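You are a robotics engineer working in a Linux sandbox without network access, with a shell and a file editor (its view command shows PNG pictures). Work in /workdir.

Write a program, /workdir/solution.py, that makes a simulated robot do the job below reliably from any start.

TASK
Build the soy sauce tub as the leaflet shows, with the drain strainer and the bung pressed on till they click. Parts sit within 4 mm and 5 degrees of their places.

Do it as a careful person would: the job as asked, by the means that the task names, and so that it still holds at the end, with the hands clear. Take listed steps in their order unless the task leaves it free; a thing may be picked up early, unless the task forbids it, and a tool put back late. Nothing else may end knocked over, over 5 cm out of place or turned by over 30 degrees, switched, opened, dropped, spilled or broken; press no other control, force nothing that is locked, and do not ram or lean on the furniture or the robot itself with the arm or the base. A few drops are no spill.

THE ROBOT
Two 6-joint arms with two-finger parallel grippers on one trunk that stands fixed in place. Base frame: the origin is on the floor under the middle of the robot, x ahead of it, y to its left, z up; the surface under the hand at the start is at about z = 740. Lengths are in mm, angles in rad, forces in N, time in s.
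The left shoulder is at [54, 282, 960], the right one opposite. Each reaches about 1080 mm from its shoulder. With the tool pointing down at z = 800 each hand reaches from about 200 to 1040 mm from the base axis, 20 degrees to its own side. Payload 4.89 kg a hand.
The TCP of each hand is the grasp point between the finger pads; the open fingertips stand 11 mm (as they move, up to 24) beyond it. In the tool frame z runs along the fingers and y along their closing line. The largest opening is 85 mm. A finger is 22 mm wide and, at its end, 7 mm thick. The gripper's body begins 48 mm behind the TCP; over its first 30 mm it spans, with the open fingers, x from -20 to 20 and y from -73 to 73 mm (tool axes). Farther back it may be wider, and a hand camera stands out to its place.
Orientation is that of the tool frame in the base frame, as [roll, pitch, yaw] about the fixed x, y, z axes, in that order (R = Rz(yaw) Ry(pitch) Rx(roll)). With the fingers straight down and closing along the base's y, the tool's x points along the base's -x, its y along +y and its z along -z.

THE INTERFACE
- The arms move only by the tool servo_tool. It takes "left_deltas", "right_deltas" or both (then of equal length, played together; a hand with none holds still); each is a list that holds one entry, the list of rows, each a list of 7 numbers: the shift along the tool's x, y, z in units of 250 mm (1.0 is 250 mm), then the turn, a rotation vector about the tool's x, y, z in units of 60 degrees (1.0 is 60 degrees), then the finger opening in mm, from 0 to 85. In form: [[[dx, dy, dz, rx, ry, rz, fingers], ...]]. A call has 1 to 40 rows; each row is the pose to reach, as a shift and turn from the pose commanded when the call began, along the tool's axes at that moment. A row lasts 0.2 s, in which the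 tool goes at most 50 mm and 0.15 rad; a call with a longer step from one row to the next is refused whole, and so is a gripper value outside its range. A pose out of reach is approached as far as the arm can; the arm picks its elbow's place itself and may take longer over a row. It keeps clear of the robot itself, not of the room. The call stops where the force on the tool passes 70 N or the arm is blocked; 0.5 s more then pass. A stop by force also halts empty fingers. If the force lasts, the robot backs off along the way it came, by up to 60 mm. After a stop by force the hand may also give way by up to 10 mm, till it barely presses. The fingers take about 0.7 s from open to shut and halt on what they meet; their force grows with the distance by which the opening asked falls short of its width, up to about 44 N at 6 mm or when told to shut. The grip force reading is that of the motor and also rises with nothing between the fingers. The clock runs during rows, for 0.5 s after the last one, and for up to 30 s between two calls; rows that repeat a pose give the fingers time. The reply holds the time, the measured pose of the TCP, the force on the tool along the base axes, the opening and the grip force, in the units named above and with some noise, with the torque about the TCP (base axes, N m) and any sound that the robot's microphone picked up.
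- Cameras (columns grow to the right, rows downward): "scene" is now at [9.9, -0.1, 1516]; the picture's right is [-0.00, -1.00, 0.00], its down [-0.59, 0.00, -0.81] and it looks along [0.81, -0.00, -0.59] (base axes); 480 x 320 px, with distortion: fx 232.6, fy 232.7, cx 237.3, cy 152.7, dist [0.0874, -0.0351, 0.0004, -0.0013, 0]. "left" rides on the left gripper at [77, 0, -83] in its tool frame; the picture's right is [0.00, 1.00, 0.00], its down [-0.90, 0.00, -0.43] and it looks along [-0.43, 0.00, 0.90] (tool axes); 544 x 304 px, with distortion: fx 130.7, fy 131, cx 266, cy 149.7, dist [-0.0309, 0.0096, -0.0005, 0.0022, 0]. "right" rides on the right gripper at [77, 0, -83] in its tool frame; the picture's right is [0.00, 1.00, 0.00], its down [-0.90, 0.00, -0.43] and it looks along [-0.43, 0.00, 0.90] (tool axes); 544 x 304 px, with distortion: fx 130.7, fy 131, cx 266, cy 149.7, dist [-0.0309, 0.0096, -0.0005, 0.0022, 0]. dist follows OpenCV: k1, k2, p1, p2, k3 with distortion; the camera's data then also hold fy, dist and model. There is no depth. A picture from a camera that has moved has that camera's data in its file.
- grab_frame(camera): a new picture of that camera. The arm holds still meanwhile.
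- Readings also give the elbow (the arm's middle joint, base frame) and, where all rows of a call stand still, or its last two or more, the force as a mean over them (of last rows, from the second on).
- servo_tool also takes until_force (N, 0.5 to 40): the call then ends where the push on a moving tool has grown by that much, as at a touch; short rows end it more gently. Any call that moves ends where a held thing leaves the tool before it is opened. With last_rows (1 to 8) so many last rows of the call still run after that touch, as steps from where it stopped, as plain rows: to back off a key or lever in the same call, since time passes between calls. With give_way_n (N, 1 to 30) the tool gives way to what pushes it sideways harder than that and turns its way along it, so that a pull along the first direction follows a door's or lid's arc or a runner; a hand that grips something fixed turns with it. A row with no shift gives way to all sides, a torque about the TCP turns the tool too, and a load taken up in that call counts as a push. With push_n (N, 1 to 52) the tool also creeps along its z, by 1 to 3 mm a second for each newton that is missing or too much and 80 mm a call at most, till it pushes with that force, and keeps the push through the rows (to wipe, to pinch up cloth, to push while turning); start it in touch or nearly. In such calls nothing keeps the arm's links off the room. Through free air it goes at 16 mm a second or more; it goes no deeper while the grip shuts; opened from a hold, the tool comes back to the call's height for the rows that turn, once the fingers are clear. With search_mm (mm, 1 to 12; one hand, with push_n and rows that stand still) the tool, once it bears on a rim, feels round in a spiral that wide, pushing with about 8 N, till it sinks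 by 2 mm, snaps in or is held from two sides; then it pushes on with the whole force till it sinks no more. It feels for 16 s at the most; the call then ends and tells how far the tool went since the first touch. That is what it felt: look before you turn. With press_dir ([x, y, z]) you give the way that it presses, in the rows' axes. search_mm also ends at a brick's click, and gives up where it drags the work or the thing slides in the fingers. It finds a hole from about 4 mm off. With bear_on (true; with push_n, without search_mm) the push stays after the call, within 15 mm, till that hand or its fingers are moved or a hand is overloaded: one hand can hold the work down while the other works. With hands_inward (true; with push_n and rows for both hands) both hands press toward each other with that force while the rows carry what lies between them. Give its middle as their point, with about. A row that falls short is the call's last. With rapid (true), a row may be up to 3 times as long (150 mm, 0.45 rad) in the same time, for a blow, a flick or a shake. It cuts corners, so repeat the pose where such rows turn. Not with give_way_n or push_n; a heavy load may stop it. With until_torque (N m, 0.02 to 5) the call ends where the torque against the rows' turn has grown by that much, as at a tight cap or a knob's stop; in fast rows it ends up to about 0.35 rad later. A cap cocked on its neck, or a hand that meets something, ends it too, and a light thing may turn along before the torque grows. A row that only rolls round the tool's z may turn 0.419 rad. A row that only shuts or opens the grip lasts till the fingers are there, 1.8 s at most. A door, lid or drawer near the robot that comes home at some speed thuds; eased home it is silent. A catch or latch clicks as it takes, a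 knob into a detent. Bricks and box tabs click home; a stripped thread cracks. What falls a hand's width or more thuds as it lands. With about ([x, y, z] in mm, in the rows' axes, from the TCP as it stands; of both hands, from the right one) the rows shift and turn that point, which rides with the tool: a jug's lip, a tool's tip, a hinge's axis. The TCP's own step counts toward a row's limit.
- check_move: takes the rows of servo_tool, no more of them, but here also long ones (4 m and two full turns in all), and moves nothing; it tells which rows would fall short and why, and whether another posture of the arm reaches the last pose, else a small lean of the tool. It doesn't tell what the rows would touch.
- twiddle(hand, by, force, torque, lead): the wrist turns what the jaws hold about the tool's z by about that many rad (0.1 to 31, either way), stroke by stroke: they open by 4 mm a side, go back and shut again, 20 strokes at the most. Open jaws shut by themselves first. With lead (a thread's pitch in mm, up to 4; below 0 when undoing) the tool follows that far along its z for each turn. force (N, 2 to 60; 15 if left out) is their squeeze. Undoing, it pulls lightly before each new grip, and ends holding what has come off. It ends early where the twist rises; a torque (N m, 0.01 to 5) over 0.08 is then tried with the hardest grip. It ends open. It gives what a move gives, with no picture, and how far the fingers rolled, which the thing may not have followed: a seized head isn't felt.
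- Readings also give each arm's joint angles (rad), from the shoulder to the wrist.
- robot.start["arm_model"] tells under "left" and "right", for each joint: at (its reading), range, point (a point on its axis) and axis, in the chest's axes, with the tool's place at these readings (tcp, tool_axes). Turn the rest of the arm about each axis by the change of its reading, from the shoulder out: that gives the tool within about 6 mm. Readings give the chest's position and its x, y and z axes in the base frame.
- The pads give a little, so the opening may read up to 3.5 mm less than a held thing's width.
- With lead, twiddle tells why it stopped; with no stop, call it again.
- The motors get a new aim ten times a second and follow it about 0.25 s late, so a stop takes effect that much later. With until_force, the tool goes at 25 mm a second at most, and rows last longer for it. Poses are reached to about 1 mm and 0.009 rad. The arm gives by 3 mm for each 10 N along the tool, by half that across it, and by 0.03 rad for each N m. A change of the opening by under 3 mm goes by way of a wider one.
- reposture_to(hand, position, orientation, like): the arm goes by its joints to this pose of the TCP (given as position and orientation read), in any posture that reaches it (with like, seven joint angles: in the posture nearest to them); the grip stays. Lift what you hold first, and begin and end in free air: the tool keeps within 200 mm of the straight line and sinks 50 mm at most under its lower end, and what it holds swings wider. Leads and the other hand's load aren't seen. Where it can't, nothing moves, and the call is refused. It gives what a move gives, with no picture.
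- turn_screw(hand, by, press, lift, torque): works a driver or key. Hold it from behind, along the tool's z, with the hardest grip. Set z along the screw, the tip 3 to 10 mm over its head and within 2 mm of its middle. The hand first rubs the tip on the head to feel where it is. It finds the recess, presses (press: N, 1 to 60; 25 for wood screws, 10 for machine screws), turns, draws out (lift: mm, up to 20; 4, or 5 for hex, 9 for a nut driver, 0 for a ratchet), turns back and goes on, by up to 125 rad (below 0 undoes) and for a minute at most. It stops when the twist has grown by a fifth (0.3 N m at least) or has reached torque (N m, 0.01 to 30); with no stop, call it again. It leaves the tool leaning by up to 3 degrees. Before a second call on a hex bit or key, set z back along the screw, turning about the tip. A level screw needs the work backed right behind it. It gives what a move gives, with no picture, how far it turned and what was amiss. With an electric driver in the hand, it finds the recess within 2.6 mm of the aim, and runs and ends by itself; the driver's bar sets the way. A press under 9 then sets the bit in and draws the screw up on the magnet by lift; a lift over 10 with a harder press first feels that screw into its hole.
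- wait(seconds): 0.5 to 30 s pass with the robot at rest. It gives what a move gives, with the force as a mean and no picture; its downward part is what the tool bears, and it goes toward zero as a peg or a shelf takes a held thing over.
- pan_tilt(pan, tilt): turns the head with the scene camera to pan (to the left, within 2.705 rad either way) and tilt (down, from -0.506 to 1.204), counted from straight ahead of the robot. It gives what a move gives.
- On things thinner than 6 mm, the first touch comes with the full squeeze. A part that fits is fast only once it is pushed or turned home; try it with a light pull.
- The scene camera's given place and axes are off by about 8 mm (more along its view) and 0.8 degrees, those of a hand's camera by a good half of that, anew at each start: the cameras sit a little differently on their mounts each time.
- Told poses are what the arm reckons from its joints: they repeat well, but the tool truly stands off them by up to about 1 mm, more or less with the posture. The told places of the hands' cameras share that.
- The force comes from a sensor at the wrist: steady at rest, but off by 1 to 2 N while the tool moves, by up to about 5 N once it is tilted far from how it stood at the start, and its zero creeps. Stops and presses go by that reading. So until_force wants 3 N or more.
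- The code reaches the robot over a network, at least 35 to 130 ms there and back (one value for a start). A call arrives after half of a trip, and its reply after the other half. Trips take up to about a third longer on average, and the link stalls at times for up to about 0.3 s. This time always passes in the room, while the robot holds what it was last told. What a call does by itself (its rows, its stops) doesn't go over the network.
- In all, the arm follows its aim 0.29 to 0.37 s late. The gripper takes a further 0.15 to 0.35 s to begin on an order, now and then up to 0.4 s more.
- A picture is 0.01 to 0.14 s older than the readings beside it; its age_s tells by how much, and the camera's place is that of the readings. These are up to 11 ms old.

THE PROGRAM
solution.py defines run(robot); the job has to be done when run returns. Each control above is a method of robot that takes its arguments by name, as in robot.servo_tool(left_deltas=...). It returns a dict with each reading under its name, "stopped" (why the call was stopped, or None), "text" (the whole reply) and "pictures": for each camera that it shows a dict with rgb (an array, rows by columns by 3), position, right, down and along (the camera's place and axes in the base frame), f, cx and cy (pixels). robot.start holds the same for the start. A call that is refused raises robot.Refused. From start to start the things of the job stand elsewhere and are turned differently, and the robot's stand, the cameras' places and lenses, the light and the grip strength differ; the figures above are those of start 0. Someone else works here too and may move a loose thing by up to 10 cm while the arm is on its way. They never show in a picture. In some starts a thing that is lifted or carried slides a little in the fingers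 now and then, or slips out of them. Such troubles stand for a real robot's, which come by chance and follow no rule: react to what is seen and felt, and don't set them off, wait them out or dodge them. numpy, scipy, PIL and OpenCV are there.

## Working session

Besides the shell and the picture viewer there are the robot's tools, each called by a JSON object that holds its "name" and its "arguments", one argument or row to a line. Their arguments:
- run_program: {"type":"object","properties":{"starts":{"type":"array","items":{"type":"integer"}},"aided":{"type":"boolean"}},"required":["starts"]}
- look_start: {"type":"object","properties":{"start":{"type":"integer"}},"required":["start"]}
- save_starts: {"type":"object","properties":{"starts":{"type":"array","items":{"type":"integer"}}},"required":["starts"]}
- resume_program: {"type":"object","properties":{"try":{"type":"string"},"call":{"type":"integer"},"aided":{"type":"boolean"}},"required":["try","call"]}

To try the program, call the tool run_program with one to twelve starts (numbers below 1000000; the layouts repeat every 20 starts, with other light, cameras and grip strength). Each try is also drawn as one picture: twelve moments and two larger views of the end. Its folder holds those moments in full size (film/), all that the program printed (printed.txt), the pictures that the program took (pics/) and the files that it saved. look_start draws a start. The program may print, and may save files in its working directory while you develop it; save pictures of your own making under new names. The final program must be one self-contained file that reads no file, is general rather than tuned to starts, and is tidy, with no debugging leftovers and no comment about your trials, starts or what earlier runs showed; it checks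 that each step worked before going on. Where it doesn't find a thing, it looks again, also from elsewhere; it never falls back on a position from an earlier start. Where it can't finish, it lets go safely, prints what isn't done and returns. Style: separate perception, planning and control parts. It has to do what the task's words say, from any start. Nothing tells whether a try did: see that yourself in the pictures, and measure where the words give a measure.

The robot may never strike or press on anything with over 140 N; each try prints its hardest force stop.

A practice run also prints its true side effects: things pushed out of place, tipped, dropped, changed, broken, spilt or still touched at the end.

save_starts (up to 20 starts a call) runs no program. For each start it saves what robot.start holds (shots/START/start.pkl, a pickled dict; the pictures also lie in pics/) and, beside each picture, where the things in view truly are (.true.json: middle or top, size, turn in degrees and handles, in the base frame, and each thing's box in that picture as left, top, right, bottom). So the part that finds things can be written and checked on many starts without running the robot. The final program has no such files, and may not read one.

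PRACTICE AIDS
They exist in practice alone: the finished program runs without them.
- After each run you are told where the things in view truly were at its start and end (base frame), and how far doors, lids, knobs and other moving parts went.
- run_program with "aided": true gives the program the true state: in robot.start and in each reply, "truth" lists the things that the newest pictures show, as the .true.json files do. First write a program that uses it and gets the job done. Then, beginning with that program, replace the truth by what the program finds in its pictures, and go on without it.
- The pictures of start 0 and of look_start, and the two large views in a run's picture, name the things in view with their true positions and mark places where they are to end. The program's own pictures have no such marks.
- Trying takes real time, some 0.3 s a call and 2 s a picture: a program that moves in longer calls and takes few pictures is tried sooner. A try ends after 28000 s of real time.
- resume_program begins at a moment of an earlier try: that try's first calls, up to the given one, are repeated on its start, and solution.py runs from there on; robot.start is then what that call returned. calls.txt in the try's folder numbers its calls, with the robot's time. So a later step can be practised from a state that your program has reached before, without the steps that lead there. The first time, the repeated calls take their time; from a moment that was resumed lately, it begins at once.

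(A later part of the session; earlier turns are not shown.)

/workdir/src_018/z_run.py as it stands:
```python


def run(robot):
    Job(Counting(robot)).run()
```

View /workdir/v/a.png

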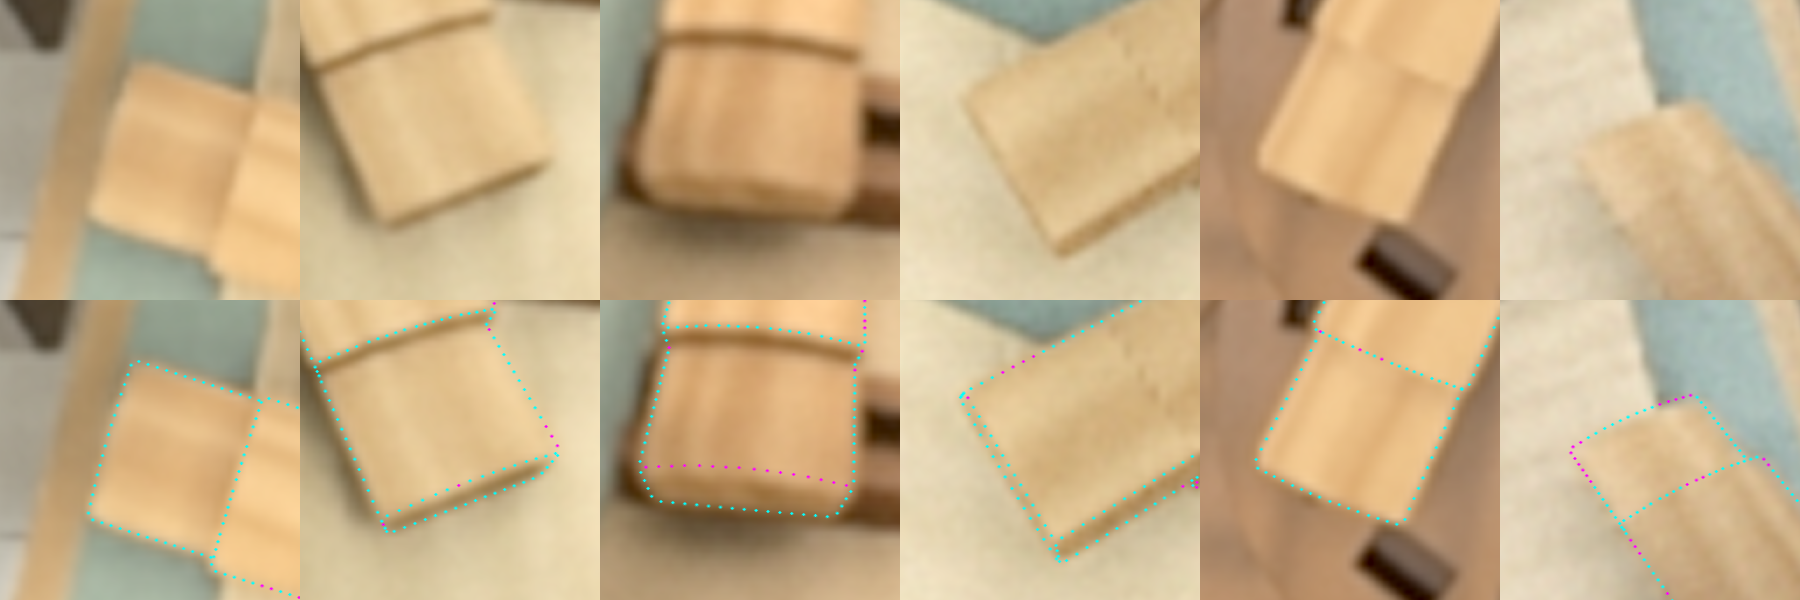

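```bash
cd /workdir && ls && wc -l src/*.py && cat build.sh && cat src/a_head.py src/b_kit.py
```

```text
__pycache__
base.py
build.sh
cal2.py
dev.py
e1.py
e2.py
e3.py
e4.py
ed.py
fake.py
fit0.py
geo.py
kin.py
lg.sh
m1.py
m2.py
m3.py
meas.py
model0.py
mont.py
pics
resc.py
resume.txt
runs
shots
sim.py
solution.py
src
src_018
start0
t1.py
t10.py
t11.py
t12.py
t13.py
t14.py
t15.py
t16.py
t17.py
t18.py
t2.py
t3.py
t4.py
t5.py
t6.py
t7.py
t8.py
t9.py
v
x
  220 src/a_head.py
  208 src/b_kit.py
  581 src/c_see.py
  373 src/d_plan.py
   74 src/e_arm.py
  308 src/f_job.py
  100 src/y_dbg.py
    4 src/z_run.py
 1868 total
#!/bin/bash
cd /workdir; cat src/[a-y]_*.py ${1:-src/z_run.py} > solution.py; python -m py_compile solution.py && wc -l solution.py
"""Builds the soy sauce tub of the leaflet with two arms.

The file has five parts: geometry, the shapes of the kit, perception, planning and control, and the job
itself. Lengths are in mm, forces in N and angles in degrees; poses are 4 x 4 matrices.
"""
import functools
import itertools
import re

import cv2
import numpy as np
from scipy import fft, ndimage
from scipy.optimize import linear_sum_assignment
from scipy.spatial.transform import Rotation


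# ======================================================================================================
# Geometry
# ======================================================================================================

def shift(x=0.0, y=0.0, z=0.0):
    pose = np.eye(4)
    pose[:3, 3] = x, y, z
    return pose


def turn(x=0.0, y=0.0, z=0.0):
    """The turn with this rotation vector."""
    pose = np.eye(4)
    pose[:3, :3] = Rotation.from_rotvec([x, y, z], degrees=True).as_matrix()
    return pose


def nudge(six):
    return shift(*six[:3]) @ turn(*six[3:])


def inverse(pose):
    result = np.eye(4)
    result[:3, :3] = pose[:3, :3].T
    result[:3, 3] = -pose[:3, :3].T @ pose[:3, 3]
    return result


def apply(pose, points):
    return np.asarray(points, float) @ pose[:3, :3].T + pose[:3, 3]


def apply_all(poses, points):
    return points @ poses[:, :3, :3].transpose(0, 2, 1) + poses[:, None, :3, 3]


def rotation_vector(pose):
    return Rotation.from_matrix(pose[:3, :3]).as_rotvec(degrees=True)


def difference(first, second):
    """The six numbers that nudge the first pose onto the second."""
    step = inverse(first) @ second
    return np.r_[step[:3, 3], rotation_vector(step)]


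def blend(first, second, share):
    return first @ nudge(share * difference(first, second))


def heading(pose):
    return np.degrees(np.arctan2(pose[1, 0], pose[0, 0]))


def tilt(pose):
    return np.degrees(np.arccos(np.clip(pose[2, 2], -1, 1)))


def wrapped(angle, period=360.0):
    return (angle + period / 2) % period - period / 2


def upright(x, y, z, yaw=0.0):
    return shift(x, y, z) @ turn(z=yaw)


def raised(pose, height):
    return shift(z=height) @ pose


def unit(vectors):
    return vectors / np.maximum(np.linalg.norm(vectors, axis=-1, keepdims=True), 1e-9)


def scattered(points, count):
    """So many of the points, far from each other."""
    chosen, distances = [], np.linalg.norm(points - points.mean(0), axis=1)
    for _ in range(count):
        chosen.append(points[distances.argmax()])
        distances = np.minimum(distances if len(chosen) > 1 else np.inf, np.linalg.norm(points - chosen[-1], axis=1))
    return np.array(chosen)


def circle(radius, corners=32):
    angles = np.arange(corners) * 2 * np.pi / corners
    return radius * np.c_[np.cos(angles), np.sin(angles)]


def rectangle(x0, x1, y0, y1):
    return np.array([(x0, y0), (x1, y0), (x1, y1), (x0, y1)], float)


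def at_height(polygon, z):
    return np.c_[polygon, np.full(len(polygon), float(z))]


class Block:
    """A convex solid between two counter-clockwise polygons with as many corners each."""

    def __init__(self, polygon, z0, z1, top=None, pose=np.eye(4)):
        self.low = apply(pose, at_height(polygon, z0))
        self.high = apply(pose, at_height(polygon if top is None else top, z1))
        self.sides = unit(np.cross(np.roll(self.low, -1, 0) - self.low, self.high - self.low))
        self.up = pose[:3, 2]
        self.normals = np.vstack([self.sides, -self.up, self.up])
        self.offsets = np.sum(self.normals * np.vstack([self.low, self.low[0], self.high[0]]), 1)

    def edges(self):
        """Each edge as its two ends and the normals of the two faces that meet in it."""
        for i, side in enumerate(self.sides):
            j = (i + 1) % len(self.sides)
            yield self.low[i], self.low[j], side, -self.up
            yield self.high[i], self.high[j], side, self.up
            yield self.low[j], self.high[j], side, self.sides[j]

    def depth(self, points):
        """How far the points lie inside; negative outside."""
        return np.min(self.offsets - points @ self.normals.T, axis=-1)

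    def skin(self, spacing):
        """Points over the whole surface, about that far apart."""
        def patch(a, b, c, d):
            u = np.linspace(0, 1, 2 + int(max(np.linalg.norm(b - a), np.linalg.norm(d - c)) / spacing))
            v = np.linspace(0, 1, 2 + int(max(np.linalg.norm(c - a), np.linalg.norm(d - b)) / spacing))
            near, far = a + np.outer(u, b - a), c + np.outer(u, d - c)
            return (near + v[:, None, None] * (far - near)).reshape(-1, 3)

        low, high, count = self.low, self.high, len(self.low)
        patches = [patch(low[i - 1], low[i], high[i - 1], high[i]) for i in range(count)]
        patches += [patch(cap[i], cap[i + 1], cap[-1 - i], cap[-2 - i])
                    for cap in (low, high) for i in range((count - 1) // 2)]
        points = np.vstack(patches)
        return points[np.unique(np.round(points / spacing * 1.5), axis=0, return_index=True)[1]]

    def hides(self, points, eye):
        """Which of the points this solid hides from the eye."""
        room = self.offsets - 0.15 - points @ self.normals.T
        rate = (eye - points) @ self.normals.T
        cross = room / np.where(np.abs(rate) < 1e-9, 1e-9, rate)
        enter = np.where(rate <= -1e-9, cross, 0).max(1)
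        leave = np.where(rate > -1e-9, cross, 1).min(1)
        return np.maximum(enter, 0) < np.minimum(leave, 1)


def box(x0, x1, y0, y1, z0, z1):
    return Block(rectangle(x0, x1, y0, y1), z0, z1)


def cylinder(radius, z0, z1, top_radius=None, pose=np.eye(4)):
    return Block(circle(radius), z0, z1, circle(top_radius or radius), pose)


def ring(inner, outer, z0, z1, pose=np.eye(4), pieces=32):
    inside, outside = circle(inner, pieces), circle(outer, pieces)
    return [Block(np.array([inside[i - 1], outside[i - 1], outside[i], inside[i]]), z0, z1, pose=pose)
            for i in range(pieces)]


class Shape:
    """A rigid thing as points along its edges: those of its blocks, and outlines that lie on its faces.

    An outline is (polygon, pose, contrast), counter-clockwise in the x-y plane of its pose and seen from
    +z. Its contrast is 1 where it is darker inside, -1 where it is brighter inside and 0 where unknown.
    """

    def __init__(self, blocks=(), outlines=(), hidden=(), spacing=2.0):
        self.blocks, self.shown = list(blocks) + list(hidden), len(blocks)
        rows = []

        def add(start, end, first, second, smooth, contrast):
            length = np.linalg.norm(end - start)
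            count = max(1, int(round(length / spacing)))
            margin = 1.2 / length if length > 6 and count > 1 else 0.5 / count
            for share in np.linspace(margin, 1 - margin, count):
                rows.append(np.r_[start + share * (end - start), (end - start) / length, first, second,
                                  smooth, contrast])

        for block in blocks:
            for start, end, first, second in block.edges():
                add(start, end, first, second, first @ second > 0.95, 0)
        for polygon, pose, contrast in outlines:
            corners = apply(pose, at_height(polygon, 0))
            for start, end in zip(corners, np.roll(corners, -1, 0)):
                add(start, end, pose[:3, 2], pose[:3, 2], False, contrast)
        rows = np.array(rows)
        points, first, second = rows[:, :3], rows[:, 6:9], rows[:, 9:12]
        joined = np.zeros(len(rows), bool)
        for block in self.blocks:
            joined |= block.depth(points + 0.3 * first - 0.1 * second) > 0.02
            joined |= block.depth(points + 0.3 * second - 0.1 * first) > 0.02
        rows = rows[~joined]
        self.points, self.tangents, self.first, self.second = np.split(rows[:, :12], 4, axis=1)
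        self.smooth, self.contrast = rows[:, 12] > 0, rows[:, 13]
        self.radius = np.linalg.norm(self.points, axis=1).max()
        self.bounds = box(*np.c_[self.points.min(0) - 0.5, self.points.max(0) + 0.5].ravel())

    def visible(self, eye):
        """Which edge points show from this place in the shape's own frame."""
        sight = unit(eye - self.points)
        first, second = np.sum(sight * self.first, 1), np.sum(sight * self.second, 1)
        seen = np.where(self.smooth, first * second < 0, np.maximum(first, second) > 0.05)
        for block in self.blocks:
            seen[seen] = ~block.hides(self.points[seen], eye)
        return seen


# ======================================================================================================
# The hand and the kit
# ======================================================================================================

CAMERA, PADS = np.array([77.0, 0.0, -83.0, 1.0]), shift(z=14)


def finger_length(gap):
    """How far the fingertips stand beyond the TCP at this opening."""
    return np.interp(gap, [0, 10, 20, 30, 40, 50, 60, 70, 85], [24, 24, 23.5, 22.6, 21.4, 19.9, 17.9, 15.5, 11])


def gripper_blocks(gap, spare=0.0):
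    """The gripper in the tool's frame, with its fingers oversize by `spare`."""
    half, tip = gap / 2, finger_length(gap)
    blocks = [box(-21, 21, -64 - gap / 8, 64 + gap / 8, -140, -46)]
    for pose in (turn(), turn(z=180)):
        pad = rectangle(-11 - spare, 11 + spare, half - spare / 3, half + 8 + 2 * spare)
        blocks.append(Block(pad, -48, tip + spare, pose=pose))
        blocks.append(Block(rectangle(-21, 21, max(half - 25, 0), half + 45), -48, tip - 36,
                            rectangle(-15, 15, half + 1, half + 22), pose))
    return blocks


@functools.cache
def hand_skin(gap, coarseness=1):
    """Points on the gripper, its camera and the wrist, in the tool's frame."""
    body, *fingers = gripper_blocks(gap)
    bulk = [body, box(38, 105, -18, 18, -115, -73), Block(circle(42, 12), -250, -74)]
    return np.vstack([block.skin(spacing * coarseness)
                      for blocks, spacing in ((fingers[::2], 3.5), (fingers[1::2], 7), (bulk, 11)) for block in blocks])


def droop(middle, angle, swivel=0.0):
    """In the tool's frame: the turn about the pads of a hoop, with its middle there, that hangs from its wall."""
    return PADS @ turn(np.sign(middle[1]) * angle, swivel) @ inverse(PADS)


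class Grip:
    """Ways to hold a part across one width: the tool's poses in the part's frame, and how ill each holds."""

    def __init__(self, width, tools, costs, room):
        self.width, self.tools, self.costs = width, np.array(tools), np.array(costs, float)
        self.opening, self.release = round(width + room), round(width + 7)


def from_above(width, low, middle=(0, 0), headings=range(0, 360, 15), room=14, max_lean=50):
    """Grips on an upright part: the fingers close round `middle` along one of the headings, and their tips go
    no lower than `low`. The hand may lean about the closing line."""
    tools, costs = [], []
    for lean, heading_ in itertools.product(range(-max_lean, max_lean + 1, 5), headings):
        back = finger_length(width) - (9 - 11 * abs(np.sin(np.radians(lean)))) / np.cos(np.radians(lean))
        tools.append(upright(*middle, low + 9, heading_ - 90) @ turn(y=180 + lean) @ shift(z=-back))
        costs.append(max(65 - np.linalg.norm((tools[-1] @ CAMERA)[:2] - middle), 0) / 3)
    return Grip(width, tools, costs, room)


def from_all_round(skin, width, line, headings=(0,)):
    """Grips from every side on a part with that skin: the fingers close along the y axis of the pose `line`,
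    which may be turned by the headings about the part's z. The more of the pads bears, the better they hold."""
    tools, costs, tip = [], [], finger_length(width)
    for flip, angle, depth in itertools.product((0, 180), range(0, 360, 10), (9, 6, 3, 0, -3, -6, -9)):
        tool = line @ turn(z=flip) @ turn(y=angle) @ shift(z=depth - tip)
        x, y, z = apply(inverse(tool), skin).T
        between = y[(np.abs(x) < 11) & (z < tip) & (z > tip - 30) & (np.abs(y) < width / 2 + 12)]
        bearing = min(np.sum(between > width / 2 - 2), np.sum(between < 2 - width / 2))
        if bearing >= 5 and np.abs(between).max() < width / 2 + 1.5:
            tools += [turn(z=heading_) @ tool for heading_ in headings]
            costs += [20 + 150 / np.sqrt(bearing)] * len(headings)
    return Grip(width, tools, costs, 16)


class Kind:
    """A sort of thing. The origin of a part is on the face that it rests on when built in.

    symmetry is the least turn about z that leaves it the same, 0 for a round part; height is that of its
    origin above the tray, as it is laid out. grips are those for the upright part. For a fallen one, lines
    are the arguments of further grips, and rests the turns in which it may be laid down to be gripped anew.
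    """

    def __init__(self, name, shape, colour, symmetry, height=0.0, grips=(), lines=(), rests=(turn(),), flips=()):
        self.name, self.shape, self.colour, self.symmetry = name, shape, colour, symmetry
        self.laid_out, self.grips, self.lines = shift(z=height), list(grips), lines
        self.skin = np.vstack([block.skin(5) for block in shape.blocks])
        self.middle = (self.skin.min(0) + self.skin.max(0)) / 2
        self.core = np.vstack([0.5 * (corners + corners.mean(0)) for block in shape.blocks[:shape.shown]
                               for corners in [np.vstack([block.low, block.high])]])
        self.flips = [shift(*self.middle) @ flip @ shift(*-self.middle) for flip in (turn(), *flips)]
        self.rests = [rest @ shift(*-self.middle) for rest in rests]
        self.rests = [raised(rest, -apply(rest, self.skin)[:, 2].min()) for rest in self.rests]

    def all_grips(self):
        skin = np.vstack([block.skin(2) for block in self.shape.blocks])
        return self.grips + [from_all_round(skin, *line) for line in self.lines]

    def is_alike(self, pose, other, distance=4.0, angle=5.0):
        """Whether two poses of the part are that near each other, as far as its symmetry lets one tell."""
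        step = inverse(other) @ pose
        spin = abs(wrapped(heading(step), self.symmetry)) if self.symmetry else 0
        return np.linalg.norm(apply(step, self.middle) - self.middle) < distance and max(tilt(step), spin) < angle


class Thing:
    """One thing: where it was last seen, the kind of thing that it is seated in and the step that built it in."""

    def __init__(self, kind, pose, on=None):
        self.kind, self.pose, self.on, self.step = kind, pose, on, None

    @property
    def middle(self):
        return apply(self.pose, self.kind.middle)


TABLE, TRAY = 740.0, 750.0
BOARD_TOP, DRUM_TOP, STAVE_STEP, STAVE_TOP = 14.0, 72.0, 82.0, 110.0
SLOT_RADIUS, DISH_PLACE, DRUM_RADIUS, SPIGOT_HEIGHT = 64.0, -124.7, 83.0, 44.0
GROOVES, GROOVE_TOP = (30.0, 125.0), 24.0
ALL_ROUND, HALF_ROUND = range(0, 360, 15), range(0, 180, 15)
ALONG_X, ALONG_Z = turn(z=90), turn(x=90)

# Colours as the mean and the spread of tint, coolness and lightness, counted from those of the drum's top.
TEAL = (-0.316, 0.22, 0.41), (0.035, 0.05, 0.25)
PINE = (-0.142, 0.01, 0.5), (0.025, 0.05, 0.3)
YELLOW_WOOD = (-0.088, -0.135, 0.02), (0.028, 0.07, 0.36)
ORANGE_WOOD = (-0.046, -0.075, 0.0), (0.034, 0.08, 0.42)
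RED_WOOD = (0.0, 0.04, -0.15), (0.028, 0.1, 0.42)
DARK_WOOD = (0.005, 0.11, -0.52), (0.05, 0.14, 0.4)
STEEL = (-0.145, 0.2, 0.35), (0.025, 0.11, 0.32)
CHINA = (-0.132, 0.245, 0.55), (0.02, 0.06, 0.3)
COPPER = (0.01, -0.38, -0.2), (0.045, 0.2, 0.34)


def slot_pose(angle):
    """Where a stave stands in the tub; angle 0 is opposite the spigot."""
    return turn(z=angle) @ shift(SLOT_RADIUS, 0, DRUM_TOP)


def rack_places(tray):
    """Where the staves are laid out in the grooves of their tray."""
    return [tray @ shift(x, y, GROOVE_TOP) for x in GROOVES for y in range(-120, 121, 48)]


def stave_section(radius):
    """A stave's cross-section where its outer face has this radius in the tub."""
    angles = np.linspace(-1, 1, 5) * (np.radians(15) - 0.4 / radius)
    return np.vstack([(-5.7, -15.2), radius * np.c_[np.cos(angles), np.sin(angles)] - (SLOT_RADIUS, 0), (-5.7, 15.2)])


def hoop(name, radius, height, low):
    """A hoop is held by its wall."""
    grips = [from_above(3, low, radius * point, (angle, angle + 180), 10, 20)
             for angle, point in zip(ALL_ROUND, circle(1, len(ALL_ROUND)))]
    return Kind(name, Shape(ring(radius - 1.5, radius + 1.5, 0, height), spacing=4), COPPER, 0, 0, grips,
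                [(3, shift(0, radius, height / 2), ALL_ROUND)])


TABLE_TOP = box(570, 990, -670, 550, 700, TABLE)
MORTISES = [(rectangle(-5.5, 5.5, -10.5, 10.5), slot_pose(angle), 1) for angle in range(0, 360, 30)]
SPIGOT_HOLE = (rectangle(-7, 7, -7, 7), shift(-DRUM_RADIUS, 0, SPIGOT_HEIGHT) @ turn(y=-90), 1)
MORTISE_RING = Shape(outlines=MORTISES, spacing=2.5)
TUB_FRONT = Shape([box(-161, -60, -89, 89, 0, BOARD_TOP)], [SPIGOT_HOLE],
                  [box(-100, 89, -89.5, 89.5, 0, BOARD_TOP + 0.5), cylinder(DRUM_RADIUS, BOARD_TOP, DRUM_TOP)], spacing=3)

TUB = Kind("tub bottom", Shape([box(-161, 89, -89, 89, 0, BOARD_TOP), cylinder(DRUM_RADIUS, BOARD_TOP, DRUM_TOP),
                                cylinder(8, DRUM_TOP, 81)] + ring(22.6, 25.4, BOARD_TOP, 20, shift(DISH_PLACE), 16),
                               MORTISES + [SPIGOT_HOLE], spacing=3), RED_WOOD, 360)
BOARD = Shape([box(-165, 165, -145, 145, 0, 10)], spacing=7)
STAVE_TRAY = Kind("stave tray", Shape(BOARD.blocks
                                      + [box(x + side - 4, x + side + 4, -145, 145, 10, GROOVE_TOP)
                                         for x in GROOVES for side in (-9.75, 9.75)], spacing=7), PINE, 360)
HOOP_TRAY = Kind("hoop tray", Shape([box(-164, 164, -144, 144, 0, 10), box(-25, 25, -73, -65, 10, 18),
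                                     box(-25, 25, -103, -95, 10, 18)] + ring(7, 12, 10, 28, shift(-100, -85), 12),
                                    spacing=5), PINE, 360)

STAVE = Kind("stave", Shape([Block(stave_section(74), 0, STAVE_STEP), Block(stave_section(69.5), STAVE_STEP, 105.5),
                             Block(stave_section(69.5), 105.5, STAVE_TOP, stave_section(67)), box(-5, 5, -10, 10, -14, 0)]),
             YELLOW_WOOD, 360, 14, [from_above(11, STAVE_STEP + 3, headings=(0, 180), room=13)],
             [(11, shift(z=97) @ ALONG_X), (34.6, shift(0, 0, 97))]
             + [line for z in (25, 65) for line in ((15.7, shift(2.15, 0, z) @ ALONG_X), (36.8, shift(3, 0, z)))],
             (turn(y=-90), turn(y=90)), (turn(x=180), turn(y=180), turn(z=180)))
STRAINER = Kind("drain strainer", Shape([cylinder(18, 0, 22), cylinder(18, 22, 26.5, 15.7)]),
                STEEL, 0, 0, [from_above(36, 4)],
                [(36, shift(z=12), HALF_ROUND), (26.5, shift(z=13.25) @ ALONG_Z)], (turn(), turn(y=90)),
                (turn(x=180), turn(x=90), turn(y=90)))
DISH = Kind("drip dish", Shape([cylinder(19, 0, 14, 24)], [(circle(21.5), shift(z=14), 0)]),
            CHINA, 0, 0, [from_above(48, 6.5)], [(48, shift(z=10), HALF_ROUND)], (turn(), turn(y=60)), (turn(x=180),))
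SPIGOT = Kind("spigot", Shape([box(-48, 0, -11, 11, -10, 10), box(0, 30, -6.5, 6.5, -6.5, 6.5)],
                              [(circle(5.5, 16), shift(-20, 0, 10), 1)]),
              DARK_WOOD, 360, 18.2, [from_above(22, -7, (-28, 0), (90, 270))],
              [line for x in (-34, -16) for line in ((22, shift(x)), (20, shift(x) @ ALONG_Z))],
              (turn(), turn(y=-90), turn(x=90), turn(x=-90), turn(x=180)), (turn(x=90), turn(x=180), turn(x=-90)))
KEY = Kind("spigot key", Shape([box(-5, 5, -16, 16, 0, 18), cylinder(5, -16, 0)]),
           DARK_WOOD, 180, 18, [from_above(10, 3, headings=(0, 180)), from_above(32, 3, headings=(90, 270))],
           [(32, shift(z=9)), (10, shift(z=9) @ ALONG_X)], (turn(y=90), turn(x=90)))
BROAD_HOOP = hoop("broad hoop", 76.5, 26, 9)
NARROW_HOOP = hoop("narrow hoop", 72, 16, 6)
HOOPS = BROAD_HOOP, NARROW_HOOP
LID = Kind("lid", Shape([cylinder(55, -7, 0), cylinder(70, 0, 8), box(36, 48, -45, 45, 8, 24),
                         box(-48, -36, -45, 45, 8, 24)], [(circle(8, 16), shift(z=8), 0)], spacing=3),
           ORANGE_WOOD, 180, 7, [from_above(12, 10, (x, 0), (0, 180)) for x in (-42, 42)],
           [(12, shift(42, y, 17) @ ALONG_X, (0, 180)) for y in (-28, 0, 28)])
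BUNG = Kind("bung", Shape([cylinder(8, -14, 0), cylinder(14, 0, 13.5), cylinder(14, 13.5, 16.5, 11)]),
            DARK_WOOD, 0, 14, [from_above(28, 3)],
            [(28, shift(z=7), HALF_ROUND), (30.5, shift(z=1.25) @ ALONG_Z)], (turn(), turn(y=90)), (turn(x=180),))
PARTS = {LID: 1, BROAD_HOOP: 1, NARROW_HOOP: 1, DISH: 1, BUNG: 1, SPIGOT: 1, STRAINER: 1, KEY: 1, STAVE: 12}
```

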